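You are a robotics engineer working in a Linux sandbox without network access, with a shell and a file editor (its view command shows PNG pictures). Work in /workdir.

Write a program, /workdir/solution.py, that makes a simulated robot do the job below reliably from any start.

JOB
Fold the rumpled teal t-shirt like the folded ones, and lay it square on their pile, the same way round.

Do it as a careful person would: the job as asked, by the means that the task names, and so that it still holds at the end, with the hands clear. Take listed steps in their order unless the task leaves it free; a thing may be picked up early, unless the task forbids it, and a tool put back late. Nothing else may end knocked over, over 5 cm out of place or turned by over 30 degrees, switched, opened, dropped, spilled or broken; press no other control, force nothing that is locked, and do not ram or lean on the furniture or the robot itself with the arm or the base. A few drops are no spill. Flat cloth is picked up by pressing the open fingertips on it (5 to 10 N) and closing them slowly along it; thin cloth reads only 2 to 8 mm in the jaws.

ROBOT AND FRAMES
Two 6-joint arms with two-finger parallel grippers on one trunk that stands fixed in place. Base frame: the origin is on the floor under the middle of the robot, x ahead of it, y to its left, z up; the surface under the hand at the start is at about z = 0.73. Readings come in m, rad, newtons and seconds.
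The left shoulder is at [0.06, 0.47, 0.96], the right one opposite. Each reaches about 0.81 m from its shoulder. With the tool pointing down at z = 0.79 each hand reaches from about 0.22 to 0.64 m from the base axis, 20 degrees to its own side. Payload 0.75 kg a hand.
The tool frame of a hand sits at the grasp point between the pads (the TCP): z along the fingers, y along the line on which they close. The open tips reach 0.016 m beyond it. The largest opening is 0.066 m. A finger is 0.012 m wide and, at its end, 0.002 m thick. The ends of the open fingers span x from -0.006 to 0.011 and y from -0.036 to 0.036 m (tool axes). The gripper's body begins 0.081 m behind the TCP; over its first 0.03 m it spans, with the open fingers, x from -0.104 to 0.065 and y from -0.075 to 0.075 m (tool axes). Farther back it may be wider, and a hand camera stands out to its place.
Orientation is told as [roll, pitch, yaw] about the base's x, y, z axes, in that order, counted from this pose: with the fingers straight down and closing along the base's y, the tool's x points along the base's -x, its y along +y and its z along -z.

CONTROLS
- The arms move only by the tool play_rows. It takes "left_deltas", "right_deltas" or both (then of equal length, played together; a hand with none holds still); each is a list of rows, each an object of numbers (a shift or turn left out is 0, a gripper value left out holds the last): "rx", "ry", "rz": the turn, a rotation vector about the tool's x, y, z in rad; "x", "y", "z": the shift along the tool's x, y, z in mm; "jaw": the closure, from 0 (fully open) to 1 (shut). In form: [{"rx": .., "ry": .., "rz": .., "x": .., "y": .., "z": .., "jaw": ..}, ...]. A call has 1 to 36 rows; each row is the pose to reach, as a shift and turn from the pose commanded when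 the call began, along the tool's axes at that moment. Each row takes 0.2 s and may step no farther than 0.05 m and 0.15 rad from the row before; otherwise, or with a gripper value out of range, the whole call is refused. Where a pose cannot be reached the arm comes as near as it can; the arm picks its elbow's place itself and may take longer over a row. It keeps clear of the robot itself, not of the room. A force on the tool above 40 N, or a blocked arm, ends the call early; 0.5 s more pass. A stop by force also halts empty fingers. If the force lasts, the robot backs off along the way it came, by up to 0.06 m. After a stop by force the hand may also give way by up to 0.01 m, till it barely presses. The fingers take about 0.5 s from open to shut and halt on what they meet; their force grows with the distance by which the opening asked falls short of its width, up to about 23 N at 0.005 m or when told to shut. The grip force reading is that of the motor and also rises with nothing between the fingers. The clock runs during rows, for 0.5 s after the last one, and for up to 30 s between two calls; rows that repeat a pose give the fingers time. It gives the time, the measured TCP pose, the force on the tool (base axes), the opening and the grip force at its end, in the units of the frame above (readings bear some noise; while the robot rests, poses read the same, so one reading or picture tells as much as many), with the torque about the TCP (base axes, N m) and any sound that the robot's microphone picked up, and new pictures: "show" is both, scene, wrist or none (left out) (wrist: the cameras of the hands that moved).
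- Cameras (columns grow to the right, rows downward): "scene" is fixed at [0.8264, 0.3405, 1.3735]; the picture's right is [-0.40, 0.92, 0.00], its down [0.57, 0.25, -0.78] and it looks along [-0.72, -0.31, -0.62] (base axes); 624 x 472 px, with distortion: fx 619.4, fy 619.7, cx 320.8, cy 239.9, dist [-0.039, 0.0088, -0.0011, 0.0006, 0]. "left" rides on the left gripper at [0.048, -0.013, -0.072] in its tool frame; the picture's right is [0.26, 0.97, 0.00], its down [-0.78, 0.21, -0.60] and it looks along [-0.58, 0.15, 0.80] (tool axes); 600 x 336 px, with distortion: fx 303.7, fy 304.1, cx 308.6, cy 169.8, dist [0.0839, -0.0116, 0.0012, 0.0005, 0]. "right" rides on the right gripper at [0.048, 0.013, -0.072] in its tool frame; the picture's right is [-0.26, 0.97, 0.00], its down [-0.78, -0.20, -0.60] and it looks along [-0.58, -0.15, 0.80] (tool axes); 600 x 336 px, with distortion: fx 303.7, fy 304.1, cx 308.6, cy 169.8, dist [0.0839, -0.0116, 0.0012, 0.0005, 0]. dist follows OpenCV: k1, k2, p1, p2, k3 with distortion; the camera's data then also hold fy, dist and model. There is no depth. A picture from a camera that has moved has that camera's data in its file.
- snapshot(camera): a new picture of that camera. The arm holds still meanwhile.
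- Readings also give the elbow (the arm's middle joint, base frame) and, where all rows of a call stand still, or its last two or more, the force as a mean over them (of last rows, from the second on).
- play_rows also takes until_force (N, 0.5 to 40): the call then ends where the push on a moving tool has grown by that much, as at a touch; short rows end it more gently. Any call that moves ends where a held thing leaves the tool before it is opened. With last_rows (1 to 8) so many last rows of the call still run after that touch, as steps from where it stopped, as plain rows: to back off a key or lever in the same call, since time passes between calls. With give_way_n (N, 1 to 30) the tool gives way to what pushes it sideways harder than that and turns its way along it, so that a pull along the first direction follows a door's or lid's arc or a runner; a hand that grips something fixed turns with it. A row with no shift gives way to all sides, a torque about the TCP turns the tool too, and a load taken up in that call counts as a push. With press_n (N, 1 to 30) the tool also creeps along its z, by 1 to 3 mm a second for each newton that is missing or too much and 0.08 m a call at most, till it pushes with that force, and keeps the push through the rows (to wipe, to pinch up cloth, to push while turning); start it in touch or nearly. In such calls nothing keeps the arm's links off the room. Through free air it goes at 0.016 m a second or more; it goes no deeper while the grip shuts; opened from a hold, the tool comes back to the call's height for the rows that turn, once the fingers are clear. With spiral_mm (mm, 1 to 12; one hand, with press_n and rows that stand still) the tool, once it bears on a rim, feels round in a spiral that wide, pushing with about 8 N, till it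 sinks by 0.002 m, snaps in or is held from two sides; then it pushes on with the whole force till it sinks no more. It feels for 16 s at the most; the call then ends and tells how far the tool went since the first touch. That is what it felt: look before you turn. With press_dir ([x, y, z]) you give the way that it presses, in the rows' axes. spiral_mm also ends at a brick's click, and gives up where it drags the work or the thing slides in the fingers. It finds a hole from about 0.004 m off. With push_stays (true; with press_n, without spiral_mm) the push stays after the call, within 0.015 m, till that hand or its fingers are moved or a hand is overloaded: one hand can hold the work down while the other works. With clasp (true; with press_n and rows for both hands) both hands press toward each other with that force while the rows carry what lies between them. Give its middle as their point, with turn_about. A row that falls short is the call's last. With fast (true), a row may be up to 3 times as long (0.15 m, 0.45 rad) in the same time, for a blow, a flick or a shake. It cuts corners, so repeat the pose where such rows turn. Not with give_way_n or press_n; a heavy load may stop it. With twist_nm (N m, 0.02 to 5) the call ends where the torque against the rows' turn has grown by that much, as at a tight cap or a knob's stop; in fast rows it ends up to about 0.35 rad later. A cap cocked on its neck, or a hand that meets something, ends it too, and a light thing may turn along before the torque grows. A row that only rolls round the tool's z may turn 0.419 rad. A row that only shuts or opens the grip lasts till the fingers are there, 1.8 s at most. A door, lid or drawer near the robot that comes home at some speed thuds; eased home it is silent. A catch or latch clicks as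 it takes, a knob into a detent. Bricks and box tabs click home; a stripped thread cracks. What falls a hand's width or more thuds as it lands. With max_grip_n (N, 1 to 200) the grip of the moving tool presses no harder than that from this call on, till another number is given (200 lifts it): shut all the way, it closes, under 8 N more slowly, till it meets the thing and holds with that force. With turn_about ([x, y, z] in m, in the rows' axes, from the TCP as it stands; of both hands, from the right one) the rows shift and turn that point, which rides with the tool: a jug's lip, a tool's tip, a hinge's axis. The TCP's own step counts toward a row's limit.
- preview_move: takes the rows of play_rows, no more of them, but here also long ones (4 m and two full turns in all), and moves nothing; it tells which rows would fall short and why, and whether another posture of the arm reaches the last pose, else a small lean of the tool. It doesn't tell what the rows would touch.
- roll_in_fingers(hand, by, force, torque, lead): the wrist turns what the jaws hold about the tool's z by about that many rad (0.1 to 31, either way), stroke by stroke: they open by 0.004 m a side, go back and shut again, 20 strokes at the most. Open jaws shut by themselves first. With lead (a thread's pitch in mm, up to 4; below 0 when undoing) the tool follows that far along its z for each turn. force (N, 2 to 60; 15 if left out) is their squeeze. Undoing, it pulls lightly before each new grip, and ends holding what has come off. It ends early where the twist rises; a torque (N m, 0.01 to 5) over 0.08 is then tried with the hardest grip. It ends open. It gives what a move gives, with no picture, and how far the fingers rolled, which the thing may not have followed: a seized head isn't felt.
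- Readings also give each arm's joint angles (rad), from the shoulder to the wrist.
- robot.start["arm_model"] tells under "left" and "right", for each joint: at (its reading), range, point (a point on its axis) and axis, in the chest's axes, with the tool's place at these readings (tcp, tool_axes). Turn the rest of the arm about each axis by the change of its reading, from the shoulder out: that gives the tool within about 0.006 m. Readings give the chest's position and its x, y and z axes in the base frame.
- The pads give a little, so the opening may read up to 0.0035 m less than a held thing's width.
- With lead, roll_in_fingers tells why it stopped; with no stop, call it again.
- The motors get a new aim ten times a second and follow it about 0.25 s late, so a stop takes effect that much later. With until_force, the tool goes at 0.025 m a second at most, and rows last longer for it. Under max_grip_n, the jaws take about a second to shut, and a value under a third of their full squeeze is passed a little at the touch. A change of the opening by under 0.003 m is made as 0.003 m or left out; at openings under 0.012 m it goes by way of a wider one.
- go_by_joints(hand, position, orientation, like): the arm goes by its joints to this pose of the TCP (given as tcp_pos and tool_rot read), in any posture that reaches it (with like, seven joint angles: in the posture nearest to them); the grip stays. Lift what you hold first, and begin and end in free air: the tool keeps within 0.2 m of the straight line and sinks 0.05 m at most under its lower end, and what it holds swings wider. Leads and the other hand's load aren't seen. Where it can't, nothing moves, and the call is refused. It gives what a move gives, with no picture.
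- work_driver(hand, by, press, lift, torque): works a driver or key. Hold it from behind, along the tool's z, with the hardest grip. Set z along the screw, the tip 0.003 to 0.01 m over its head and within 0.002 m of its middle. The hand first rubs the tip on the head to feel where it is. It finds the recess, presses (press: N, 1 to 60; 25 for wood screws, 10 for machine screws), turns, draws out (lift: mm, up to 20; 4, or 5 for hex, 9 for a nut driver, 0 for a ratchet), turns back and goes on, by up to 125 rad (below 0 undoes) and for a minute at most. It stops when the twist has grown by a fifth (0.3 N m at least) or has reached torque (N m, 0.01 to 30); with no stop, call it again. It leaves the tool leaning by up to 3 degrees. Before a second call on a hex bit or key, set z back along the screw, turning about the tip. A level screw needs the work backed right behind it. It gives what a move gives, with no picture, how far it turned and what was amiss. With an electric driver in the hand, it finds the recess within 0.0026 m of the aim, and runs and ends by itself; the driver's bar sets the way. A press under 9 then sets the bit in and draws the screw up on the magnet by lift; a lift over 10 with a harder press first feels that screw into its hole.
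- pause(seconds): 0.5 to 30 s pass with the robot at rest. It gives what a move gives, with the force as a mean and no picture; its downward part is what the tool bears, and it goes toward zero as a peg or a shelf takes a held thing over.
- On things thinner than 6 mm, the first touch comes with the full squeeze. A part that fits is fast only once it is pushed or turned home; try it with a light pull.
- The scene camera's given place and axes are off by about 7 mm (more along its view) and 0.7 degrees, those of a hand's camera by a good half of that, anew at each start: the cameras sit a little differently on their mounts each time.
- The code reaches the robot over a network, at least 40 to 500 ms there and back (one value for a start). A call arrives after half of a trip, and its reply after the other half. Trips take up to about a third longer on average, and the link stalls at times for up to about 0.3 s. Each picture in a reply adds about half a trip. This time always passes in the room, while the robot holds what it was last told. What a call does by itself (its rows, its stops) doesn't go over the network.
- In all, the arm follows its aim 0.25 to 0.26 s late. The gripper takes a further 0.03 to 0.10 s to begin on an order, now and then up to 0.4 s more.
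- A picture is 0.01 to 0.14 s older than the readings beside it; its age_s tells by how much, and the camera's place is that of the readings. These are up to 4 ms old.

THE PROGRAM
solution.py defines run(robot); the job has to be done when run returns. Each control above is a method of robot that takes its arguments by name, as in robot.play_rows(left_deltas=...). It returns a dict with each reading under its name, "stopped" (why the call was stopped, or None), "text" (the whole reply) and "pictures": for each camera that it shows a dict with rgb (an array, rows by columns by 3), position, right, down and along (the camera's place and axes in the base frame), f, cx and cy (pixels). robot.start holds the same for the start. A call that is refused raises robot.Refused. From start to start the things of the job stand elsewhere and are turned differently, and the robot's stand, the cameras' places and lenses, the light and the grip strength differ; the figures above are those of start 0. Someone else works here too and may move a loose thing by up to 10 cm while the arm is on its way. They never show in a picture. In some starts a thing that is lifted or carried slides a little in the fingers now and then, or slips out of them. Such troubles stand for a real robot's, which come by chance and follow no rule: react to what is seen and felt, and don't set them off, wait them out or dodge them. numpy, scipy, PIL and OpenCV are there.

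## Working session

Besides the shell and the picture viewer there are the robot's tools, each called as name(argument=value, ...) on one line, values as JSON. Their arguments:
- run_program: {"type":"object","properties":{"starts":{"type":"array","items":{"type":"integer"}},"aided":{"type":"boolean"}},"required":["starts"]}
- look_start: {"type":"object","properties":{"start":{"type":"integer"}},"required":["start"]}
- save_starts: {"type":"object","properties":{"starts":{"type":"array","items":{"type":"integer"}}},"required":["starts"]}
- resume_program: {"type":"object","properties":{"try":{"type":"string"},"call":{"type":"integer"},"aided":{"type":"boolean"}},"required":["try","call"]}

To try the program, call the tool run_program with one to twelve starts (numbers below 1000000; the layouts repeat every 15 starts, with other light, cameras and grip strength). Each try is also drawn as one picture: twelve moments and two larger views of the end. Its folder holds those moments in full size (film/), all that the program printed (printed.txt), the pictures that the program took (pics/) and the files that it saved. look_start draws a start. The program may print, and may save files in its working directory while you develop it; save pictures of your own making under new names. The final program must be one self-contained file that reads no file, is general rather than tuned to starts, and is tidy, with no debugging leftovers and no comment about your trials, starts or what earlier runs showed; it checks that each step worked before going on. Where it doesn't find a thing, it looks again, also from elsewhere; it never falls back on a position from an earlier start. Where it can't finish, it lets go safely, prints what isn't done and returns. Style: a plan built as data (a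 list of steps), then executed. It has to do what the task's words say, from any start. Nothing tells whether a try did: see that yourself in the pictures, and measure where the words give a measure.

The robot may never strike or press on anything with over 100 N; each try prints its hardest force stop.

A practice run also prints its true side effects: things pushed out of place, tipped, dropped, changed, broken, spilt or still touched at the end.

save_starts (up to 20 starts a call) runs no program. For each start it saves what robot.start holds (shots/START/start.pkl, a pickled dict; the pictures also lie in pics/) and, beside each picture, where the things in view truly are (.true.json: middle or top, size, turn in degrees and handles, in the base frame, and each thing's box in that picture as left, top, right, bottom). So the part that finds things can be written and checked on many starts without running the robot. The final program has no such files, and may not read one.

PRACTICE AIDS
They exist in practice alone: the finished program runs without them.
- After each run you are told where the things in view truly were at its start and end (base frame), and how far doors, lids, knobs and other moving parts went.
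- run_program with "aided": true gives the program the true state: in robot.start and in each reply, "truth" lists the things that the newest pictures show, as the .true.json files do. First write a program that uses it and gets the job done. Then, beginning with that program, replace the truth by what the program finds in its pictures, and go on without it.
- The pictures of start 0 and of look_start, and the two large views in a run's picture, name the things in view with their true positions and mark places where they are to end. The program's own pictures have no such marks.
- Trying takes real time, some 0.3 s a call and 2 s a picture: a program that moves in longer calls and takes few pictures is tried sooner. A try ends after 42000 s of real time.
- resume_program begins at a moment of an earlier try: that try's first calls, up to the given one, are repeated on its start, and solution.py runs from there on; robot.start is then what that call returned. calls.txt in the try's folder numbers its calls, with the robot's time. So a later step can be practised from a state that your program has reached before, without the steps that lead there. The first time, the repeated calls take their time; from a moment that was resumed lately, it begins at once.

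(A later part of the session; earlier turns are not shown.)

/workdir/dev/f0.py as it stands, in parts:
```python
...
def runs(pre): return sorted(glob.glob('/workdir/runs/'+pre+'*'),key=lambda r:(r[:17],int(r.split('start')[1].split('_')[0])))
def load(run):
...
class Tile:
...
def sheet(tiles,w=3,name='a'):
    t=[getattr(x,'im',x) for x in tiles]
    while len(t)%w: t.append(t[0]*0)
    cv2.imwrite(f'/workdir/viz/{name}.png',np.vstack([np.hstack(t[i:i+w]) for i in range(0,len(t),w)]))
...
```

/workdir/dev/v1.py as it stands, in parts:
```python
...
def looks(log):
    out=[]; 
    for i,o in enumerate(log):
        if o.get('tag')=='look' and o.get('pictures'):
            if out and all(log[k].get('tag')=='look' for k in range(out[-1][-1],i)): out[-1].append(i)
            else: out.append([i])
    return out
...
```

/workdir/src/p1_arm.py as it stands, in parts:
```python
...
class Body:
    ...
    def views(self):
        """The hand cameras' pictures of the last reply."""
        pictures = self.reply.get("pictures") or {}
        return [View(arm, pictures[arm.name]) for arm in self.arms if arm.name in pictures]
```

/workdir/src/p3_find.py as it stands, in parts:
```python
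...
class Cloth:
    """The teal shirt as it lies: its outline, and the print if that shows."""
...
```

View /workdir/start0/pics/000_scene.png

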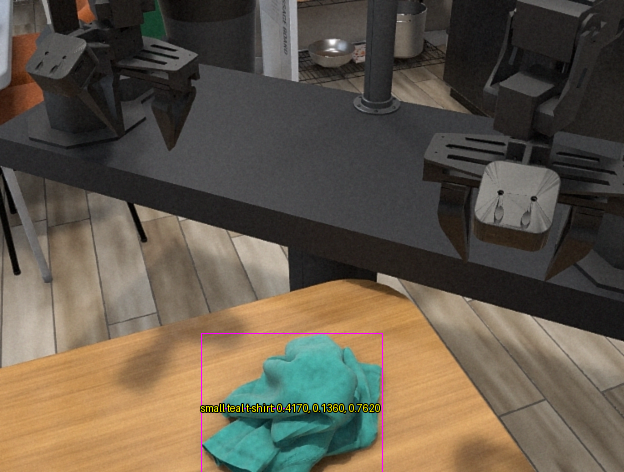

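```bash
cd /workdir; cat dev/v7.py; cat dev/v1.py; cat dev/wrap.py; for s in 105 107 111 113; do echo == $s; cat runs/020_start$s/notes.txt | cut -c1-220; done
```

```text
# scene pictures of a run + look mosaics
exec(open('/workdir/dev/v1.py').read().split("if __name__")[0])
r=runs(sys.argv[1])[0]; log,arms,views=load(r); T=[]; N=330
L={idx[-1]:idx for idx in looks(log)}; lo=int(sys.argv[2]) if len(sys.argv)>2 else 0
for i,o in enumerate(log):
    if i<lo: continue
    P=o.get('pictures') or {}
    if 'scene' in P and i>0 and min(o[h+'_tcp_pos'][2] for h in ('left','right'))<2:
        im=np.ascontiguousarray(P['scene']['rgb'][:,60:60+472,::-1]); im=cv2.resize(im,(N,N),interpolation=cv2.INTER_AREA); cv2.putText(im,str(i),(5,18),0,0.6,(255,255,255),2); T.append(im)
    if i in L:
        V=views(*L[i]); C=Cloth(V,0.75); T.append(Tile(V,C.middle,0.22,0.75,N,f'[{i}]').im)
sheet(T,5)
# mosaics of each look in some runs:  v1.py PREFIX [first look] [count]
exec(open('/workdir/dev/f0.py').read())
def looks(log):
    out=[]; 
    for i,o in enumerate(log):
        if o.get('tag')=='look' and o.get('pictures'):
            if out and all(log[k].get('tag')=='look' for k in range(out[-1][-1],i)): out[-1].append(i)
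            else: out.append([i])
    return out
if __name__=='__main__':
    T=[]; lo=int(sys.argv[2]) if len(sys.argv)>2 else 1; cnt=int(sys.argv[3]) if len(sys.argv)>3 else 4; N=int(sys.argv[4]) if len(sys.argv)>4 else 300
    cols=[]
    for r in [r for p in sys.argv[1].split(',') for r in runs(p)]:
        log,arms,views=load(r); L=looks(log)[lo:lo+cnt]; col=[]
        for idx in L:
            V=views(*idx); C=Cloth(V); t=Tile(V,C.middle,0.29,0.735,N,f"{r[14:].replace('start','')} [{idx[0]}]")
            h=C.hem(); F=C.front()
            if h is not None: t.dot(h[[0,-1]],(0,0,255),2)
            if F: t.dot([F.neck,F.place(0)],(255,0,0),2)
            col.append(t.im)
        cols.append(col+[np.zeros((N,N,3),np.uint8)]*(cnt-len(col)))
    sheet([c[k] for k in range(cnt) for c in cols],len(cols) if cnt>1 else 3)


# ==== development wrapper
import os, pickle, time, builtins
np.set_printoptions(precision=3, suppress=True, linewidth=160)
START = int(os.getcwd().split('start')[-1].split('_')[0]) if 'start' in os.getcwd() else 0
T0 = time.time()
def trace(*a):
    with open('trace.txt', 'a') as f: builtins.print(*a, file=f)
class Logged:
    def __init__(s, robot):
        s.r, s.start, s.Refused, s.log, s.tag, s.arms = robot, robot.start, robot.Refused, [dict(robot.start, tag='start')], '', ()
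    def play_rows(s, **k):
        o = s.r.play_rows(**k); n = len(k.get('left_deltas') or k.get('right_deltas'))
        s.log.append(dict(o, tag=s.tag, goal={a.name: tuple(a.goal) for a in s.arms}))
        extra = [f'{k}:{v}' for k, v in o.items() if not any(k.endswith(e) for e in ('_tcp_pos','_tool_rot','_force',' force','_moment','_width',' angles','_elbow','z of','position','axes','truth','pictures','text','time_s','goal','tag')) and v is not None]
        trace(f"[{len(s.log)-1}] {s.tag} n={n} t={o.get('time_s')} real={time.time()-T0:.0f}", *[f"{a.name[0]}:{a.goal.position} e={(np.array(o[a.name+'_tcp_pos'])-a.command.position)*1000} F={o[a.name+'_ft_force']} w={o[a.name+'_gripper_width']}" for a in s.arms if a.name+'_deltas' in k], *extra, *[x for x in o.get('pictures') or {}])
        return o
    def go_by_joints(s, **k):
        o = s.r.go_by_joints(**k); s.log.append(dict(o, tag=s.tag)); h = k['hand']
        trace(f"[{len(s.log)-1}] joints t={o.get('time_s')} e={(np.array(o[h+'_tcp_pos'])-k['position'])*1000}")
        return o
def save(job, robot):
    pickle.dump(robot.log, open('log.pkl', 'wb'))
    pickle.dump(dict(errors=[a.errors for a in job.arms], fingers=[a.fingers for a in job.arms], table=job.table, pile=job.pile and tuple(job.pile), home=job.home and tuple(job.home)), open('state.pkl', 'wb'))
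import glob, traceback
def begin(robot):
    robot = Logged(robot); job = Job(robot); robot.arms = job.arms
    return robot, job
def restore(job):
    old = sorted(glob.glob(f'/workdir/runs/*_start{START}/state.pkl'))
    if not old: return False
    S = pickle.load(open(old[0], 'rb')); job.table = S['table']; job.pile = job.home = Folded(*S.get('home', S['pile']))
    for a, e, f in zip(job.arms, S['errors'], S['fingers']): a.errors, a.fingers, a.walls = e, f, far_edges(job.table); a.stay()
    return True
def seen(job):
    c, f, p = job.cloth, job.front, job.package
    s = f'A {c.area:.3f}' + ('' if c.whole else ' part') + (' hem' if job.hem is not None else '')
    if f: s += f' L {f.length:.3f} half {f.half_width(1):.3f} {f.half_width(-1):.3f} unev {f.unevenness(1):.3f} {f.unevenness(-1):.3f} emb {((c.emblem-f.neck)/f.way).imag:.3f}'
    if p: s += f' pkg {p.width:.3f}x{p.length:.3f} out {beyond(p, c.outline).max():.3f}'
    if p and job.on_pile: s += f' off {np.round((p.middle-job.pile.middle)/job.pile.collar, 3)} {np.angle(p.collar/job.pile.collar):.2f}'
    return s
def note(*a):
    trace('##', *a)
    with open('notes.txt', 'a') as f: builtins.print(*a, file=f)
def rigid(robot):
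    tr = {x['name']: x for o in robot.log for x in o.get('truth', [])}
    return ' '.join(f"{k.split()[-2 if 'shirt' in k else -1][0]}{tr[k]['centre'][:2]}{tr[k]['yaw']:.0f}" for k in ('linen board', 'folded orange t-shirt') if k in tr)
def teal_truth(robot):
    for o in robot.log[::-1]:
        for t in o.get('truth', []):
            if 'teal' in t['name']: return {k: t[k] for k in ('centre', 'corners', 'top_z', 'neck') if k in t}
== 105
  [3] 0min A 0.028
shake_out
    cost 3.9 [0.41+0.13j 0.32+0.2j ] [146.  72.]
    grip [0.0043, 0.004]
    span 0.404
    held [0.0034, 0.0036]
  [24] 18min A 0.087 hem
lay_flat
    variant fast
    cost 5.3 [0.54+0.15j 0.29+0.17j] [71. 60.]
    grip [0.0025, 0.002]
    held [0.0023, 0.0018]
  [33] 24min A 0.138 hem L 0.439 half 0.157 0.156 unev 0.061 0.061 emb 0.000
fold_side
    cost 5.8 [0.4 -0.j   0.34+0.11j] [149.  96.]
    grip [0.0065, 0.0032]
    held [0.0018, 0.0034]
  [42] 33min A 0.110 L 0.437 half 0.166 0.086 unev 0.073 0.006 emb 0.008
tuck_side
    cost 0.4 [0.5 +0.12j 0.52+0.12j] [97. 97.]
    grip [0.0032, 0.0058]
    held [0.0032, 0.005]
  [51] 39min A 0.078 L 0.438 half 0.091 0.093 unev 0.003 0.005 emb 0.010
halve
    cost 5.9 [0.44+0.1j  0.32+0.22j] [ 6. 84.]
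    grip [0.0047, 0.0076]
    held [0.0041, 0.0063]
  [61] 47min A 0.045 pkg 0.232x0.214 out 0.009
string_out
    cost 0.4 [0.46+0.09j 0.29+0.01j] [ 90. 144.]
    grip [0.005]
    held [0.0043]
  [70] 53min A 0.034
    cost 0.4 [0.38+0.27j 0.56+0.43j] [ 90. 144.]
    grip [0.0049]
    held [0.0041]
  [81] 60min A 0.051
shake_out
    cost 3.4 [0.39+0.24j 0.34+0.17j] [48. 78.]
    grip [0.0391, 0.0403]
  setback: the hands cannot get at the shirt
    held [0.0391, 0.0403]
  [87] 61min A 0.051
shake_out
    cost 3.4 [0.39+0.24j 0.34+0.17j] [48. 78.]
    grip [0.0391, 0.04]
  setback: the hands cannot get at the shirt
    held [0.0391, 0.04]
  [93] 63min A 0.052
string_out
    cost 0.4 [0.51+0.38j 0.56+0.43j] [ 90. 144.]
    grip [0.0047]
    held [0.0045]
  [103] 69min A 0.043
    cost 0.4 [0.31+0.08j 0.29+0.01j] [ 90. 144.]
    grip [0.005]
    held [0.0047]
  [112] 74min A 0.052
shake_out
    cost 2.2 [0.36+0.19j 0.34+0.17j] [69. 78.]
    grip [0.0036, 0.0034]
    span 0.5
    held [0.0034, 0.0007]
  [134] 84min A 0.058 part
fetch
    cost 2.1 [0.38+0.42j 0.29+0.06j] [-104. -104.]
    grip [0.002]
    held [0.002]
  [145] 87min A 0.072
shake_out
    cost 2.3 [0.39+0.25j 0.34+0.17j] [62. 78.]
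    grip [0.0391, 0.0398]
  setback: the hands cannot get at the shirt
    held [0.0391, 0.0398]
  [151] 88min A 0.072
shake_out
    cost 2.0 [0.39+0.25j 0.32+0.19j] [62. 78.]
    grip [0.04, 0.0398]
  setback: the hands cannot get at the shirt
    held [0.04, 0.0398]
  [157] 89min A 0.072
string_out
    cost 0.4 [0.29+0.06j 0.29+0.01j] [ 90. 144.]
    grip [0.0034]
    held [0.0032]
  [166] 94min A 0.057
    cost 0.4 [0.57+0.32j 0.56+0.43j] [ 90. 144.]
    grip [0.0038]
    held [0.0038]
Not done: shake_out; lay_flat; fold_side; tuck_side; halve; draw_pile; stack; return_pile
{'centre': [0.407, 0.213, 0.744], 'corners': [[0.257, 0.101, 0.739], [0.335, -0.017, 0.742], [0.58, 0.353, 0.742], [0.516, 0.399, 0.743]], 'top_z': 0.773, 'neck': [0.331, 0.175, 0.731]} b[0.772, -0.23]-42 o[0.772, -0.237
== 107
  [3] 0min A 0.028
shake_out
    cost 0.5 [0.32-0.02j 0.31-0.05j] [114.  96.]
    grip [0.0044, 0.0042]
    span 0.44
    held [0.0036, 0.004]
  [14] 15min A 0.083 hem
lay_flat
    variant mild
    cost 2.6 [0.51+0.01j 0.26-0.07j] [ 81. 102.]
    grip [0.0024, 0.002]
    held [0.0022, 0.0016]
  [23] 23min A 0.130 hem L 0.416 half 0.162 0.159 unev 0.010 0.064 emb 0.006
fold_side
    cost 4.6 [0.42+0.06j 0.32-0.05j] [16. 78.]
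    grip [0.004, 0.0048]
    held [0.0036, 0.004]
  [32] 34min A 0.107 L 0.439 half 0.086 0.155 unev 0.003 0.085 emb 0.006
tuck_side
    cost 0.3 [0.47-0.1j 0.49-0.1j] [77. 77.]
    grip [0.0038, 0.004]
    held [0.0036, 0.004]
  [41] 40min A 0.076 L 0.439 half 0.111 0.073 unev 0.003 0.006 emb 0.019
halve
    cost 2.5 [0.41-0.08j 0.29+0.08j] [167.  90.]
    grip [0.0018, 0.0064]
    held [0.0018, 0.0042]
  [52] 52min A 0.047 pkg 0.258x0.212 out 0.018
string_out
    cost 1.4 [0.44+0.2j 0.64+0.2j] [ 90. 120.]
    grip [0.0052]
    held [0.0048]
  [61] 59min A 0.066
    cost 0.7 [0.26-0.03j 0.63-0.37j] [90. 48.]
    grip [0.0028]
    held [0.0028]
  [70] 66min A 0.069
shake_out
    cost 0.3 [0.53-0.16j 0.29-0.02j] [114.  90.]
    grip [0.0036, 0.0042]
    span 0.5
    held [0.0036, 0.004]
  [81] 73min A 0.099
string_out
    cost 0.3 [0.3 -0.28j 0.63-0.37j] [90. 48.]
    grip [0.0044]
    held [0.004]
  [90] 78min A 0.041
    cost 0.3 [0.35-0.04j 0.63-0.37j] [90. 48.]
    grip [0.004]
    held [0.004]
  [99] 85min A 0.060
shake_out
    cost 0.5 [0.46-0.23j 0.31-0.08j] [139.  96.]
    grip [0.004, 0.0036]
    span 0.5
    held [0.0036, 0.0032]
  [110] 93min A 0.094
string_out
    cost 1.4 [0.28+0.17j 0.64+0.2j ] [ 90. 120.]
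    grip [0.0032]
    held [0.0028]
  [119] 98min A 0.061
    cost 0.3 [0.33-0.14j 0.63-0.37j] [90. 48.]
    grip [0.0036]
    held [0.0032]
  [128] 103min A 0.064
TIME
{'centre': [0.436, -0.212, 0.739], 'corners': [[0.203, -0.155, 0.732], [0.628, -0.398, 0.734], [0.635, -0.371, 0.741], [0.34, -0.02, 0.749]], 'top_z': 0.773, 'neck': [0.432, -0.236, 0.761]} b[0.375, -0.505]-90 o[0.37, -0
== 111
  [3] 0min A 0.027
shake_out
    cost 0.3 [0.4 +0.j   0.31-0.05j] [105.  96.]
    grip [0.0061, 0.0043]
    span 0.44
    held [0.0048, 0.0043]
  [14] 14min A 0.091 hem
lay_flat
    variant old
    cost 3.0 [0.53-0.01j 0.26+0.03j] [97. 84.]
    grip [0.0022, 0.0022]
    held [0.0019, 0.0019]
  [23] 21min A 0.139 hem L 0.416 half 0.162 0.160 unev 0.071 0.076 emb -0.002
fold_side
    cost 12.3 [0.43-0.08j 0.32-0.07j] [174. 114.]
    grip [0.0032, 0.0061]
    held [0.0031, 0.0037]
  [32] 31min A 0.110 L 0.438 half 0.162 0.084 unev 0.078 0.001 emb 0.001
tuck_side
    cost 0.3 [0.47-0.01j 0.48-0.j  ] [116. 116.]
    grip [0.0041, 0.0037]
    held [0.0037, 0.0036]
  [41] 38min A 0.080 L 0.434 half 0.093 0.100 unev 0.003 0.004 emb 0.001
halve
    cost 8.8 [0.42-0.04j 0.4 +0.06j] [27. 72.]
    grip [0.0061, 0.0078]
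    held [0.0051, 0.0048]
  [50] 44min A 0.045 pkg 0.223x0.221 out 0.007
string_out
    cost 2.7 [0.59+0.09j 0.61+0.19j] [ 90. 126.]
    grip [0.0078]
    held [0.007]
  [59] 50min A 0.039 pkg 0.272x0.178 out 0.016
    cost 0.3 [0.45-0.03j 0.61-0.39j] [90. 42.]
    grip [0.0041]
    held [0.0037]
  [68] 55min A 0.045
shake_out
    cost 0.7 [0.5 -0.25j 0.31-0.05j] [128.  96.]
    grip [0.0043, 0.0066]
    span 0.391
    held [0.0041, 0.0053]
  [79] 65min A 0.082
string_out
    cost 0.3 [0.33-0.27j 0.61-0.39j] [90. 42.]
    grip [0.0044]
    held [0.0041]
  [88] 72min A 0.041
    cost 0.3 [0.43-0.15j 0.61-0.39j] [90. 42.]
    grip [0.0082]
    held [0.0066]
  [97] 78min A 0.041
shake_out
    cost 15.6 [0.46-0.31j 0.31-0.07j] [148.  96.]
    grip [0.0389, 0.0403]
  setback: a pinch came up empty
    held [0.0389, 0.0403]
  [106] 81min A 0.043
shake_out
    cost 9.6 [0.45-0.31j 0.31-0.05j] [145.  96.]
    grip [0.0054, 0.0043]
    span 0.5
    held [0.0049, 0.0037]
  [118] 89min A 0.072 hem
lay_flat
    variant old
    cost 3.8 [0.43+0.1j  0.24-0.04j] [119.  96.]
    grip [0.0019, 0.0024]
    held [0.0017, 0.0024]
  [127] 94min A 0.131
string_out
    cost 0.7 [0.26-0.18j 0.61-0.39j] [90. 42.]
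    grip [0.0036]
    held [0.0034]
  [136] 99min A 0.063
    cost 0.3 [0.41-0.03j 0.61-0.39j] [90. 42.]
    grip [0.0037]
    held [0.0029]
  [145] 105min A 0.050
TIME
{'centre': [0.469, -0.245, 0.744], 'corners': [[0.329, -0.102, 0.739], [0.593, -0.401, 0.745], [0.627, -0.366, 0.737], [0.45, -0.07, 0.732]], 'top_z': 0.772, 'neck': [0.57, -0.304, 0.759]} b[0.386, -0.507]-92 o[0.381, -0
== 113
  [3] 0min A 0.027
shake_out
    cost 2.7 [0.35+0.19j 0.29+0.06j] [137.  90.]
    grip [0.0043, 0.0032]
    span 0.44
    held [0.004, 0.0032]
  [14] 15min A 0.087 hem
lay_flat
    variant old
    cost 10.9 [0.49+0.08j 0.24+0.04j] [116.  84.]
    grip [0.0025, 0.0018]
    held [0.0022, 0.0018]
  [23] 23min A 0.135 hem L 0.431 half 0.159 0.160 unev 0.031 0.061 emb -0.003
fold_side
    cost 6.8 [0.41-0.05j 0.32+0.06j] [174. 102.]
    grip [0.0032, 0.004]
    held [0.0029, 0.0032]
  [32] 31min A 0.107 L 0.440 half 0.163 0.078 unev 0.083 0.001 emb 0.007
tuck_side
    cost 0.4 [0.47+0.11j 0.48+0.11j] [104. 104.]
    grip [0.0047, 0.0068]
    held [0.0043, 0.0032]
  [41] 38min A 0.076 L 0.438 half 0.079 0.101 unev 0.005 0.006 emb -0.007
halve
    cost 1.4 [0.42+0.08j 0.37+0.19j] [14. 60.]
    grip [0.0058, 0.0058]
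    held [0.0054, 0.005]
  [50] 45min A 0.043 pkg 0.225x0.223 out 0.011
string_out
    cost 0.4 [0.45+0.02j 0.61+0.38j] [ 90. 138.]
    grip [0.0036]
    held [0.0032]
  [59] 51min A 0.044
    cost 0.4 [0.29+0.12j 0.61+0.38j] [ 90. 138.]
    grip [0.0036]
    held [0.0032]
  [78] 58min A 0.061
shake_out
    cost 0.5 [0.48+0.23j 0.29+0.06j] [54. 90.]
    grip [0.0025, 0.0036]
    span 0.5
    held [0.0025, 0.0032]
  [89] 67min A 0.104
string_out
    cost 0.5 [0.28+0.3j  0.61+0.38j] [ 90. 138.]
    grip [0.0065]
    held [0.0029]
  [98] 74min A 0.042
    cost 0.4 [0.29+0.03j 0.61+0.38j] [ 90. 138.]
    grip [0.004]
    held [0.004]
  [107] 80min A 0.061
shake_out
    cost 0.5 [0.46+0.25j 0.31+0.09j] [47. 84.]
    grip [0.0032, 0.0065]
    span 0.5
    held [0.0029, 0.0061]
  [118] 87min A 0.056
string_out
    cost 0.4 [0.34+0.34j 0.61+0.38j] [ 90. 138.]
    grip [0.0029]
    held [0.0029]
  [127] 92min A 0.045
    cost 0.4 [0.36+0.01j 0.61+0.38j] [ 90. 138.]
    grip [0.004]
    held [0.0036]
  [146] 99min A 0.044
shake_out
    cost 0.6 [0.46+0.25j 0.31+0.06j] [42. 84.]
    grip [0.004, 0.004]
    span 0.5
    held [0.0036, 0.0036]
  [157] 107min A 0.060
TIME
{'centre': [0.327, -0.009, 0.739], 'corners': [[0.275, 0.216, 0.739], [0.278, -0.218, 0.744], [0.336, -0.206, 0.741], [0.347, 0.225, 0.738]], 'top_z': 0.772, 'neck': [0.328, -0.153, 0.732]} b[0.375, -0.305]-90 o[0.355, -
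```

```bash
cd /workdir; cat dev/chain2.py; cat dev/f0.py; cat dev/g1.py; diff /tmp/src_before021/p5_job.py src/p5_job.py | head -220
```

```text
import numpy as np,sys
# vectorised chain model: many ways at once; rows given explicitly
def sim(P,damp,mu=0.6,L=0.45,n=19,dt=0.003):
    P=np.array(P); B=len(P); T=0.2*np.arange(P.shape[1]); l=L/(n-1)
    x=P[:,:1]-1j*l*np.arange(n); v=0*x; h=P[:,0].copy(); touch=np.full(B,np.nan); far=np.zeros(B)
    for t in np.arange(0,T[-1]+0.6,dt):
        k=min(int(t/0.2),len(T)-2); s=min(t/0.2-k,1)
        h+=(P[:,k]*(1-s)+P[:,k+1]*s-h)*dt/0.12
        v+=-9.81j*dt-damp[:,None]*v*dt; p=x+v*dt; p[:,0]=h
        for it in range(25):
            for o in (0,1):
                d=p[:,o+1::2][:,:(n-o)//2]-p[:,o:-1:2]; c=d*(1-l/abs(d)); c=np.where(abs(d)>l,c,c*0.3)
                w=np.ones(c.shape[1]); w[0]=0 if o==0 else 1
                p[:,o:-1:2]+=c*w/(1+w); p[:,o+1::2][:,:(n-o)//2]-=c/(1+w)
            pen=np.maximum(-p.imag,0); sl=(p-x).real; p=p+1j*pen-np.sign(sl)*np.minimum(abs(sl),mu*pen)
        v=(p-x)/dt; x=p
        on=x[:,-1].imag<2e-3; far=np.where(on,np.maximum(far,x[:,-1].real),far)
    return far,x[:,-1].real
def rows(way,N=26):
    pts=[complex(*way[0][:2])]
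    for a,b in zip(way,way[1:]):
        k=b[2] if len(b)>2 else int(np.ceil(abs(complex(*b)-complex(*a[:2]))/0.045-1e-9)); a,b=complex(*a[:2]),complex(*b[:2]); pts+=[a+(b-a)*i/k for i in range(1,k+1)]
    return pts+pts[-1:]*(N-len(pts))
tail=[(0.04,0.05),(0,0.02)]
if __name__=='__main__':
  W={'now':[(0.41,0.45),(0.29,0.35)],'a':[(0.27,0.47),(0.40,0.47),(0.30,0.34)],'g':[(0.245,0.46),(0.38,0.46),(0.35,0.38)],
   'f1':[(0.16,0.48),(0.36,0.47,2),(0.33,0.36,1),(0.26,0.27)],'f2':[(0.10,0.48),(0.36,0.47,3),(0.33,0.36,1),(0.26,0.27)],
   'f3':[(0.16,0.48),(0.36,0.46,2),(0.35,0.34,1),(0.28,0.26,1)],'f4':[(0.16,0.48),(0.36,0.47,2),(0.35,0.42,1),(0.30,0.31,1)],
   'f5':[(0.10,0.48),(0.36,0.46,2),(0.34,0.38,1),(0.28,0.28,1)],'f6':[(0.12,0.48),(0.33,0.46,2),(0.32,0.38,1),(0.27,0.28,1)],
   'f7':[(0.2,0.48),(0.36,0.46,2),(0.35,0.38,1),(0.29,0.31,1)]}
  D=[0.5,2,4,8]
  f,e=sim([rows(w+tail) for w in W.values() for d in D],np.array(D*len(W),float))
  for i,k in enumerate(W): print(k.ljust(4),'   '.join('%.3f %.3f'%(f[i*4+j],e[i*4+j]) for j in range(4)))
import sys,pickle,time,glob,os
exec(''.join(open(f).read() for f in sorted(glob.glob('/workdir/src/p*.py'))))
np.set_printoptions(precision=3,suppress=True,linewidth=170)
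MEAN=[np.mean([pickle.load(open(f,'rb'))[k] for f in glob.glob('/workdir/dev/err_*.pkl')],0)*(np.arange(17)<11) for k in (0,1)]
def runs(pre): return sorted(glob.glob('/workdir/runs/'+pre+'*'),key=lambda r:(r[:17],int(r.split('start')[1].split('_')[0])))
def load(run):
    log=pickle.load(open(run+'/log.pkl','rb')); arms=[Arm('left',1),Arm('right',-1)]
    f=f"/workdir/dev/err_{run.split('start')[1].split('_')[0]}.pkl"; E=pickle.load(open(f,'rb')) if os.path.exists(f) else MEAN
    for a,e in zip(arms,E): a.errors=e.copy()
    if os.path.exists(run+'/state.pkl'):
        S=pickle.load(open(run+'/state.pkl','rb'))
        for a,e,f in zip(arms,S['errors'],S['fingers']): a.errors=e; a.fingers=f
    def views(*idx):
        out=[]
        for i in idx:
            o=log[i]
            for a in arms:
                if a.name in (o.get('pictures') or {}):
                    j=i
                    while a.name+'_tcp_pos' not in log[j]: j-=1
                    a.take_reading(log[j]); v=View(a,o['pictures'][a.name]); v.r,v.g,v.b=np.moveaxis(v.rgb,-1,0); out.append(v)
        return out
    return log,arms,views
class Tile:
    def __init__(s,views,c,half,z=0.735,n=500,label=''):
        for v in views: v.r,v.g,v.b=np.moveaxis(v.rgb,-1,0)
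        s.g=Grid(c-half*(1+1j),c+half*(1+1j),2*half/n); s.n=n
        s.im=np.ascontiguousarray(np.stack(mosaic(views,s.g,z,'b','g','r')[:3],-1)[:n,:n][::-1,::-1].astype(np.uint8)); s.text(label)
    def text(s,t,row=0): cv2.putText(s.im,t,(5,18+18*row),0,0.55,(255,255,255),2)
    def px(s,p): i=(p-s.g.low)/s.g.cell; return (int(round(s.n-1-i.imag)),int(round(s.n-1-i.real)))
    def dot(s,p,col=(0,0,255),r=3):
        for q in np.atleast_1d(p): cv2.circle(s.im,s.px(q),r,col,-1)
    def line(s,P,col=(0,0,255),closed=False): cv2.polylines(s.im,[np.array([s.px(p) for p in P])],closed,col,1)
def sheet(tiles,w=3,name='a'):
    t=[getattr(x,'im',x) for x in tiles]
    while len(t)%w: t.append(t[0]*0)
    cv2.imwrite(f'/workdir/viz/{name}.png',np.vstack([np.hstack(t[i:i+w]) for i in range(0,len(t),w)]))
def teal(o):
    t=[t for t in o.get('truth',[]) if 'teal' in t['name']]; return t[0] if t else None
def box(F): return F.middle+F.collar*(np.array([1,1,-1,-1])*F.length/2+1j*np.array([1,-1,-1,1])*F.width/2)
def state(run): return pickle.load(open(run+'/state.pkl','rb'))
# synthetic pipeline through the planner
exec(open('/workdir/dev/f0.py').read())
sys.path.insert(0,'/workdir/dev'); from dry import Fake
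def synth(poly,emblem=None,z=0.735):
    c=Cloth.__new__(Cloth); g=CLOTH_GRID; i=(np.array(poly)-g.low)/g.cell
    m=cv2.fillPoly(np.zeros(g.shape,np.uint8),[np.round(np.stack([i.imag,i.real],1)).astype(np.int32)],1)>0
    c.mask=m; c.area=m.sum()*4e-6; c.whole=True; c.middle=g.points[m].mean(); c.depth=g.depth(m); c.outline=evenly(g.place_of(outline_of(m))); c.emblem=emblem; c.z=z
    return c
Cloth.has_moved=lambda s,v:False
def half(w): return np.array([0.159j,0.29+0.159j,0.27+0.21j,0.34+0.24j,0.395+0.15j,0.43+0.055j,0.42] if w is None else [1j*w,0.412+1j*w,0.43+0.055j,0.42])
def shirt(hem,way,l=None,r=None): return hem+way*np.r_[half(l),half(r).conj()[::-1]]
T=[]
R=[r for r in runs('011') if len(sys.argv)<2 or r[-3:] in sys.argv[1:]]
for r in R:
    log,arms,views=load(r); S=state(r); V=views(4,5,6)
    f=Fake(globals(),log[0]); job=Job(f); job.table=S['table']; job.pile=job.home=Folded(*S['pile']); job.views_from(OVERVIEWS[-1:])
    for a in job.arms: a.walls=far_edges(job.table)
    job.cloth=Cloth(V,0.75)
    t=Tile(V,0.52-0.08j,0.52,0.73,380,r[-3:]); t.line(ROOM_GRID.place_of(outline_of(job.room()>0)),(255,255,255),True)
    M=[]; P=job.perform
    def perform(move,*a,**k): M.append(move); print('  %.1f'%move.cost,'(%.0fs)'%(time.time()-t0),end=''); P(move._replace(cost=0),*a,**k); job.views_from(OVERVIEWS)
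    job.perform=perform; print(r[-3:],'eff %.1f'%job.pinch_effort(*job.cloth.tips(0.024),LOOSE),end='')
    def frame():
        h,p=M[-1].holds[-1],M[-1].holds[-2]; return h.middle,unit(p.middle-h.middle),h.line
    def setf(hem,way,l=None,r=None,col=(0,0,255)):
        p=shirt(hem,way,l,r); job.cloth=synth(p,hem+way*0.284); job.front=Front(job.cloth,hem+way*0.43,way); t.line(p,col,True)
    if not job.is_at_hand():
        t0=time.time(); tips=job.cloth.tips(0.024); job.fetch(); a,b=M[-1].holds[0].middle,M[-1].holds[-1].middle; t.line([a,b],(0,255,255)); o=max(tips,key=lambda p:abs(p-a))
        if abs(o-b)>0.44: o=b+0.44*unit(o-b)
        job.cloth=synth([b,(o+b)/2+0.2j*(o-b),o,(o+b)/2-0.2j*(o-b)])
    t0=time.time(); job.shake_out(); m,a,l=frame(); t.line(m+a*np.array([0.22j,-0.22j,0.25-0.16j,0.25+0.16j]),(0,0,0),True)
    job.hem=m+a*np.array([0.25-0.159j,0.25+0.159j]); job.cloth.emblem=None
    t0=time.time(); job.lay_flat(); m,a,l=frame(); setf(m,a); F=job.front
    t0=time.time(); job.fold_side(); m,a,l=frame(); p=M[-1].holds[0]; way=F.way*l/p.line; side=int(np.sign(((p.middle-F.place(0))/F.way).imag))
    hem=m+a*0.085-way*0.205; setf(hem,way,*((0.093,None) if side>0 else (None,0.093)),col=(255,0,0))
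    t0=time.time(); job.tuck_side(); setf(hem,way,0.093,0.093,(255,0,0))
    def setp(mid,way,col):
        job.package=Folded(mid,way,0.186,0.22,0.75); job.cloth=synth(box(job.package)); t.line(box(job.package),col,True)
    t0=time.time(); job.halve(); m,a,l=frame(); setp(m+a*0.1,a,(0,255,0))
    st=job.station; t.line(box(st),(0,128,255),True)
    if not job.is_out_of_the_way():
        print(' | park',end=''); t0=time.time(); job.make_way(); m,a,l=frame(); setp(m+a*0.065,-a,(0,255,255)); print(' ok' if job.is_out_of_the_way() else ' NO',end='')
    print('  station',np.round((st.middle-job.home.middle)/job.home.collar,2),'%.1f'%job.stack_effort(st),end='')
    job.pile=st; t0=time.time(); job.stack()
    print('  bad',f.bad,'t',round(f.t)); T.append(t)
sheet(T,4)
18,19c18,20
< HALVE = Drape(None, [(0.24, 0.255), (0.03, 0.05), (0.0, 0.025)], mirrored(-0.03 + 0.1j, 0.21 + 0.1j), 0.22)
< STACK = Drape(None, [(0.22, 0.255), (0.205, 0.215), (0.03, 0.05), (0.0, 0.025)], None)
---
> HALVE = Drape(None, [(0.255, 0.155), (0.19, 0.13), (0.115, 0.07), (0.035, 0.035), (0.0, 0.025)], mirrored(-0.01 + 0.09j), 0.1)
> HALVING_GAINS, HALVING_SLACK = (0.0, 0.03, 0.06), 0.065
> CARRY = Drape(None, [(0.18, 0.23), (0.175, 0.185), (0.115, 0.135), (0.03, 0.05), (0.0, 0.02)], mirrored(-0.05 + 0.11j, 0.18 + 0.1j), 0.205)
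25c26
< FOLD_GRIP, HALF_GRIP, STACK_GRIP = Grip(0.046, 0.008, 0.0024), Grip(0.055, 0.008, 0.003), Grip(0.05, 0.006, 0.003)
---
> FOLD_GRIP, HALF_GRIP, STACK_GRIP = Grip(0.046, 0.008, 0.0024), Grip(0.055, 0.008, 0.003), Grip(0.054, 0.002, 0.004)
28c29,31
< FOLD_BULGE, CREST_BULGE = 0.008, 0.018
---
> FOLD_BULGE = 0.008
> # The folded shirt is carried this far from its collar, the jaws closing this far inside its sides.
> CARRY_INSET, ASTRIDE_INSET = 0.052, 0.012
101a105,106
>                 for arm in self.arms:
>                     arm.walls = far_edges(table)
152c157,158
<         return np.min([self.table] + [beyond(pile, ROOM_GRID.points) - 0.04 for pile in (self.pile, *piles)], 0)
---
>         return np.min([self.table] + [-0.03 - wall.beyond(ROOM_GRID.points) for wall in self.body.left.walls]
>                       + [beyond(pile, ROOM_GRID.points) - 0.04 for pile in (self.pile, *piles)], 0)
190a197,201
>     def is_out_of_the_way(self):
>         return self.is_folded() and (self.on_pile or (
>             ROOM_GRID.sample(self.room(*self.lane()), self.cloth.outline).min() > -0.005
>             and ROOM_GRID.sample(self.room(self.station), flat(tip_of(self.body.right, self.shoulder_pinch()))) > 0.02))
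> 
195c206
<         return self.stack_effort(self.pile) < self.stack_effort(self.station()) + 3
---
>         return self.stack_effort(self.pile) < self.stack_effort(self.station) + 3
222c233
<             lacking = {arm: pose for arm, pose in lacking.items() if not grip.thickness <= arm.width < 0.02}
---
>             lacking = {arm: pose for arm, pose in lacking.items() if not grip.thickness <= arm.width < 0.6 * grip.opening}
225c236
<         if not all(0.001 <= arm.width < 0.02 for arm in lacking):
---
>         if not all(0.001 <= arm.width < 0.6 * grip.opening for arm in lacking):
345,346c356,360
<             across = Hold(place(offset), TABLE_Z, 1j * (place(1j * collar_side) - place(0)), self.width - 0.024)
<             return effort(self.arms, self.tuck_holds(pinches(*ends)[0], inward)) + effort(self.arms, [across], WRY)
---
>             way = place(1j * collar_side) - place(0)
>             across = Hold(place(offset), TABLE_Z, 1j * way, self.width - 0.024)
>             crest = self.halving_holds(across, way, 0.0)[-1]
>             return (effort(self.arms, self.tuck_holds(pinches(*ends)[0], inward)) + effort(self.arms, [across], ROUGH_THICK)
>                     + stretch(self.arms, [crest]) + cramp(self.room(), crest.middle + way * HALVE.outline[:, None]))
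361a376,389
>     def halving_holds(self, pinch, way, gain):
>         """The holds with which a strip that points this way is halved.
> 
>         Drawing it toward its collar first lets the hands end `gain` nearer.
>         """
>         (start, height), trail = HALVE.way[0], np.sign((way / (-1j * pinch.line)).real)
>         drape = HALVE._replace(span=pinch.span + 0.005, way=[(start + HALVING_SLACK, height)] * (gain > 0) + HALVE.way)
>         return drape_holds(drape, pinch.middle + way * (gain - start), pinch.line, trail)
> 
>     def astride(self, middle, way, z=TABLE_Z):
>         """The ways of taking both sides of a strip that points this way."""
>         sides = (middle + across * (self.cloth.reach(middle, across) - ASTRIDE_INSET) for across in (1j * way, -1j * way))
>         return [pinch._replace(z=z) for pinch in pinches(*sides)]
> 
363,364c391,410
<         """Lift the strip across its middle and lay it down on its lower half, clear of the pile's way."""
<         front, station = self.front, self.station()
---
>         """Lift the strip across its middle and draw it over its lower half; both ends stay on the table."""
>         front, moves = self.front, []
>         for pinch in self.astride(front.place(front.length - self.length - 0.002), front.way):
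>             for gain in HALVING_GAINS:
>                 holds = self.halving_holds(pinch, front.way, gain)
>                 move = plan_move(self.arms, lifting(pinch, holds[0], HALVE.clear), holds, THICK)
>                 moves.append(move._replace(cost=move.cost + 60 * gain + cramp(self.room(), holds[-1].middle + front.way * HALVE.outline)))
>         self.perform(cheapest(moves), HALF_GRIP)
> 
>     def shoulders(self, package, z=TABLE_Z):
>         """The hold astride both sides of a folded shirt, near its collar."""
>         return Hold(package.middle + package.collar * (package.length / 2 - CARRY_INSET), z, 1j * package.collar,
>                     package.width - 2 * ASTRIDE_INSET)
> 
>     def shoulder_pinch(self, z=TABLE_Z):
>         return self.astride(self.shoulders(self.package).middle, self.package.collar, z)[0]
> 
>     def make_way(self):
>         """Carry the folded shirt to where it is clear of the pile's way and easy to take again."""
>         pinch = self.shoulder_pinch()
367,375c413,416
<             collar = place(1) - place(0)
<             return (effort(self.arms, [Hold(place(0), TABLE_Z, 1j * collar, self.width - 0.034)], WRY)
<                     + 0.5 * np.angle(collar / station.collar) ** 2)
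< 
<         room = self.room(*(station._replace(middle=middle + 0.02j * station.collar)
<                            for middle in np.linspace(self.pile.middle, station.middle, 5)))
<         middle = front.place(front.length - self.length + 0.005)
<         pinch = pinches(*(middle + way * (self.cloth.reach(middle, way) - 0.011) for way in (1j * front.way, -1j * front.way)))[0]
<         self.perform(plan_drape(self.arms, room, pinch, HALVE._replace(span=pinch.span + 0.005), 1, afterwards), HALF_GRIP)
---
>             again = Hold(place(0), TABLE_Z, 1j * (place(0) - place(1)), pinch.span)
>             return effort(self.arms, [again], ROUGH_ASTRIDE) + 0.5 * swing_between(again.line, 1j * self.station.collar) ** 2
> 
>         self.perform(plan_drape(self.arms, self.room(*self.lane()), pinch, CARRY._replace(span=pinch.span), -1, afterwards, ASTRIDE), STACK_GRIP)
377,378c418,419
<     def stack_holds(self, pile, span, length):
<         return drape_holds(STACK._replace(span=span), pile.middle + pile.collar * (CREST_BULGE - length / 2), 1j * pile.collar, 1, pile.top)
---
>     def stack_holds(self, place, span):
>         return drape_holds(CARRY._replace(span=span), self.shoulders(place).middle, 1j * place.collar, -1, place.top)
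381,382c422,423
<         holds = self.stack_holds(pile._replace(collar=pile.collar + 0 * pile.middle), self.width - 0.029, self.length)
<         return effort(self.arms, holds[::-1])
---
>         holds = self.stack_holds(pile._replace(collar=pile.collar + 0 * pile.middle), self.width - 2 * ASTRIDE_INSET)
>         return effort(self.arms, [self.shoulders(Folded(0.35 + 0 * pile.middle, 1 + 0 * pile.middle, self.width, 0, 0))] + holds, ROUGH_ASTRIDE)
385c426
<         """Lift the folded shirt by the corners of its bottom fold and lay it down on the pile, collar first."""
---
>         """Lift the folded shirt by its shoulders, so that no fold can open, and lay it down on the pile."""
387,388c428
<         corners = package.middle + package.collar * (0.012 - package.length / 2 + np.array([1j, -1j]) * (package.width / 2 - 0.017))
<         pinch = pinches(*corners)[0]
---
>         pinch = self.shoulder_pinch(pile.top + 0.002 if self.on_pile else TABLE_Z)
390d429
<             pinch = pinch._replace(z=pile.top + 0.002)
392,393c431,432
<         holds = self.stack_holds(pile._replace(middle=pile.middle - self.stack_miss), pinch.span + 0.005, package.length)
<         self.perform(plan_move(self.arms, lifting(pinch, holds[0], holds[0].z - pinch.z), holds), STACK_GRIP)
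---
>         holds = self.stack_holds(pile._replace(middle=pile.middle - self.stack_miss, length=package.length), pinch.span)
>         self.perform(plan_move(self.arms, lifting(pinch, holds[0], holds[0].z - pinch.z), holds, ASTRIDE), STACK_GRIP)
397a437
>     @cached_property
407a448,451
>     def lane(self):
>         """The places that the pile passes on its way to the station."""
>         return [self.home._replace(middle=middle) for middle in np.linspace(self.pile.middle, self.station.middle, 5)]
> 
443c487
<                 self.slide_pile(self.station(), pull=True)
---
>                 self.slide_pile(self.station, pull=True)
466a511
>     Step("carry it out of the pile's way", Job.make_way, Job.is_out_of_the_way, 2),
```

```bash
cd /workdir; cat > dev/v8.py <<'EOF'
# chosen looks of runs, large
exec(open('/workdir/dev/v1.py').read().split("if __name__")[0])
T=[]
for spec in sys.argv[1].split(','):
    r,ks=spec.split(':'); r=runs(r)[0]; log,arms,views=load(r); L={idx[-1]:idx for idx in looks(log)}
    for k in map(int,ks.split('+')):
        V=views(*L[k]); C=Cloth(V,0.75); T.append(Tile(V,C.middle,float(sys.argv[2]),0.745,int(sys.argv[3]),f'{r[-3:]} [{k}]').im)
sheet(T,int(sys.argv[4]))
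EOF
python dev/v8.py 020_start105:51+61,020_start107:41+52,020_start111:41+50,020_start113:41+50 0.24 380 4
```

```text
(no output)
```

View /workdir/viz/a.png

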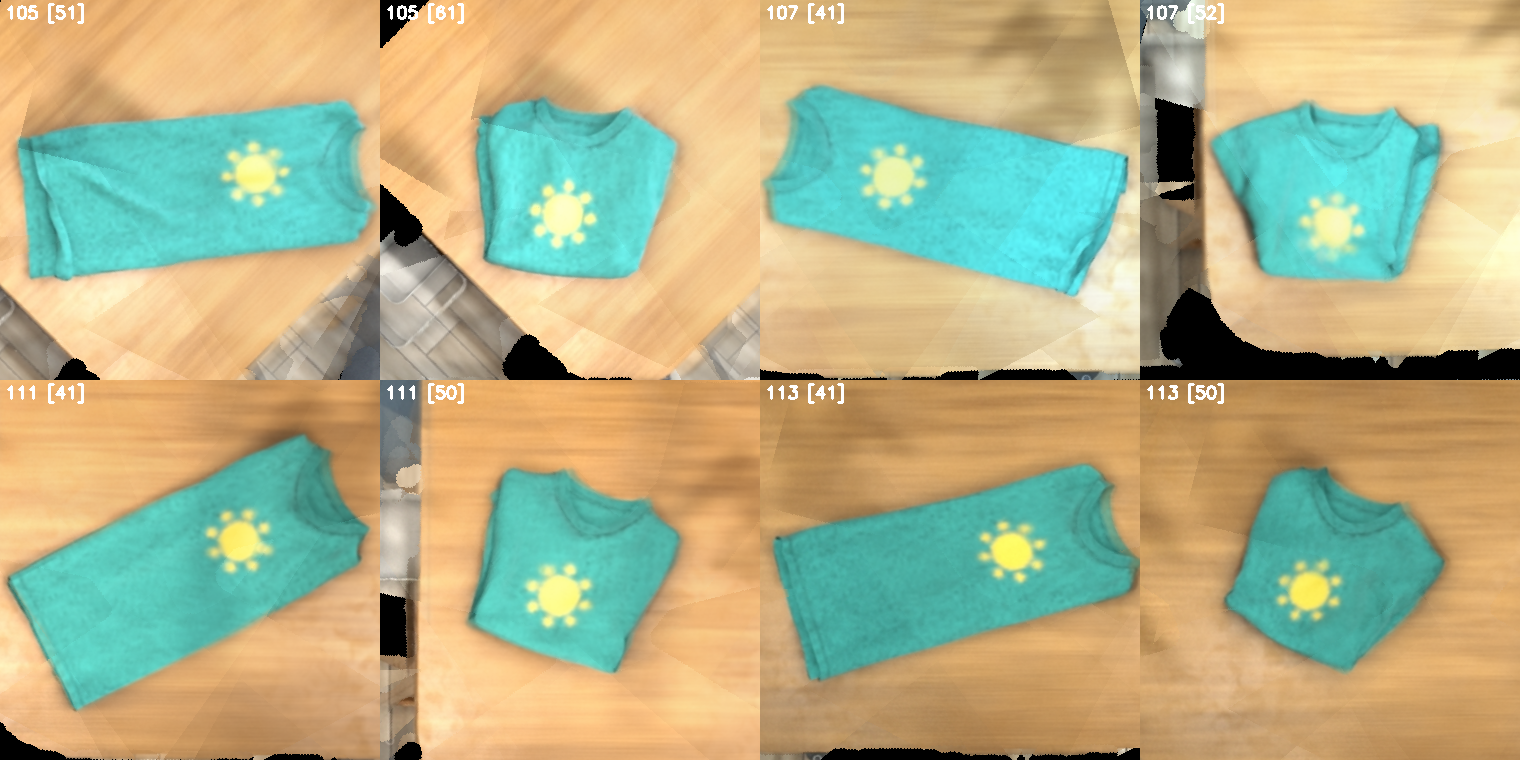

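```bash
cd /workdir; rm -rf /tmp/src_before023; cp -r src /tmp/src_before023; cp -r src src_s1; cat dev/sub.py; cat dev/dry.py; cat dev/g3.py; cat dev/f17.py; sed -n 1,260p src/p2_view.py | grep -n "def \|class "
```

```text
def sub(path, pairs):
    s=open('/workdir/src/'+path).read()
    for a,b in pairs:
        assert s.count(a)==1,(path,a,s.count(a))
        s=s.replace(a,b)
    open('/workdir/src/'+path,'w').write(s)
# dry run of solution.py against an ideal arm; pictures are stale
import sys,pickle,os,numpy as np
from scipy.spatial.transform import Rotation as Rot
class Fake:
    Refused=Exception
    def __init__(s,g,start):
        s.g=g; s.start=start; s.arms={n:g['Arm'](n,k) for n,k in (('left',1),('right',-1))}
        for a in s.arms.values(): a.take_reading(start)
        s.p={n:a.read for n,a in s.arms.items()}; s.t=0; s.w={n:0.066 for n in s.arms}; s.bad=0; s.quiet=False
    def go_by_joints(s,hand,position,orientation,like):
        s.p[hand]=(np.array(position),Rot.from_euler('xyz',orientation).as_matrix()@s.g['FINGERS_DOWN']); return s.play_rows()
    def play_rows(s,**k):
        g=s.g; n=0
        for h,a in s.arms.items():
            rows=k.get(h+'_deltas')
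            if not rows: continue
            assert len(rows)<=36
            p0,R0=s.p[h]; last=s.p[h]; ql=a.solve(*last)[0]
            for i,r in enumerate(rows):
                p=p0+R0@np.array([r[x] for x in 'xyz'])/1000; R=R0@g['turn']([r['r'+x] for x in 'xyz']); lim=3 if k.get('fast') else 1
                if np.linalg.norm(p-last[0])>0.05*lim or Rot.from_matrix(last[1].T@R).magnitude()>0.15*lim: print('   REFUSED',h,i)
                q,d=a.solve(p,R)
                if d>0.602 or q[1]>1.22 or q[2]>3.1 or abs(q[3])>3.05 or q[4]>2.19 or abs(q[5])>3.05 or abs(q-ql).max()>0.6*lim: print('   BAD row',h,i,p.round(3),q.round(2),round(d,3)); s.bad+=1
                last=(p,R); ql=q; s.w[h]=max(0.066*(1-r['jaw']),0.003)
            s.p[h]=last; n=len(rows)
        s.t+=0.2*n+0.7
        o={k:v for k,v in s.start.items() if k!='arm_model'}; o['time_s']=round(s.t,1); o['stopped']=None
        for h,(p,R) in s.p.items():
            o[h+'_tcp_pos']=list(p); o[h+'_tool_rot']=list(Rot.from_matrix(R@g['FINGERS_DOWN']).as_euler('xyz')); o[h+'_gripper_width']=s.w[h]
            q=s.arms[h].solve(p,R)[0].copy(); q[[0,3,5]]*=-s.arms[h].side; o[h+'_joint angles']=list(np.insert(q,2,0))
        o['pictures']={}
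        for h,a in s.arms.items():
            if k.get('show') and h+'_deltas' in k:
                P=dict(s.start['pictures'][h]); M=s.p[h][1]@a.read.axes.T
                P['position']=s.p[h][0]+M@(P['position']-a.read.position)
                for x in ('right','down','along'): P[x]=M@P[x]
                o['pictures'][h]=P
        return o
if __name__=='__main__':
    os.chdir('/tmp'); g={}; exec(open('/workdir/solution.py').read(),g)
    f=Fake(g,pickle.load(open('/workdir/shots/1/start.pkl','rb'))); job=g['Job'](f)
    v=job.views_from(sorted(g['SURVEY']+g['OVERVIEWS'],key=lambda n:job.arms[0].solve(*g['posture'](job.arms[0],*n))[0][5])); print(f.t)
    for a in job.arms: g['mask_fingers'](a,v)
    job.views_from(g['OVERVIEWS'][-1:])
    for near in (0.4-0.55j,0.45-0.31j,0.79-0.36j):
        for v in job.close_views(near+0.14*np.exp(0.25j*np.pi*np.arange(8)),0.78,3): print(job.arms[1].goal.position)
    print(f.t)
# dry run of solution.py's run() from a logged call; pictures are stale
import sys,os,pickle,numpy as np
sys.path.insert(0,'/workdir/dev'); from dry import Fake
run,call=sys.argv[1],int(sys.argv[2])
d='/tmp/x_start'+run.split('start')[1]; os.makedirs(d,exist_ok=True); os.chdir(d); os.system('rm -f trace.txt notes.txt')
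g={}; exec(open('/workdir/solution.py').read(),g)
log=pickle.load(open(f'/workdir/runs/{run}/log.pkl','rb'))
f=Fake(g,log[call]); f.Refused=type('Refused',(Exception,),{})
g['Cloth'].has_moved=lambda s,v:False
# serve the logged pictures for the overviews
L=[i for i,o in enumerate(log) if o.get('tag')=='look' and o.get('pictures') and i>=call-2]; V=g['Job'].views_from
def views_from(job,postures):
    out=V(job,postures)
    if postures is g['OVERVIEWS'] and len(L)>=3:
        out=[]
        for i in L[:3]:
            for a in job.arms: a.take_reading(log[i]); out.append(g['View'](a,log[i]['pictures'][a.name]))
        del L[:3]
        job.body.move(g['Way']({a:a.goal for a in job.arms}))
    return out
g['Job'].views_from=views_from
v=g.get('vary',lambda:0)
def vary(): v(); g['MOST_STEPS']=int(sys.argv[3])
g['vary']=vary
g['run'](f); print('bad',f.bad); os.system('cat notes.txt')
exec(open('/workdir/dev/f0.py').read())
for r in runs(sys.argv[1]):
    log,arms,views=load(r); T=state(r)['table']; print(r)
    for i,o in enumerate(log):
        if o.get('tag') in sys.argv[2].split(',') and 'goal' in o:
            for a in arms:
                g=o['goal'][a.name]; tipz=(g[0]+0.016*g[1][:,2])[2]
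                if tipz<0.732:
                    a.take_reading(o); p=a.pose(); tip=p.position+0.016*p.axes[:,2]; gt=g[0]+0.016*g[1][:,2]
                    print(i,o['tag'],a.name[0],'tip',tip,'miss',(tip-gt)*1000,'edge %.3f'%ROOM_GRID.sample(T,flat(tip)),'yz %.2f xz %.2f'%(p.axes[2,1],p.axes[2,0]),'goal yz %.2f'%g[1][2,1],'w',a.width,'F',o[a.name+'_ft_force'])
5:def blur(image, sigma):
9:def morph(mask, operation, radius):
14:def outline_of(mask):
20:def filled(contour, shape):
25:class Grid:
28:    def __init__(self, low, high, cell):
33:    def place_of(self, contour):
36:    def sample(self, image, points):
44:    def depth(self, mask):
50:class View:
53:    def __init__(self, arm, picture):
75:    def camera(self):
78:    def pixels_of(self, ray):
87:    def chart(self, grid, z, *images):
94:    def footprint(self, points):
100:    def drift(self, points):
106:    def rays_to(self, points, z=TABLE_Z):
110:    def points_of(self, rays):
116:def mask_fingers(arm, views):
134:def grain(view):
140:    def mean(image, sigma):
147:def search_grain(view, pattern, covered):
166:def tie_grain(view, pattern, covered, scales):
190:def fit_errors(arms, ties):
228:def calibrate(arms, views):
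```

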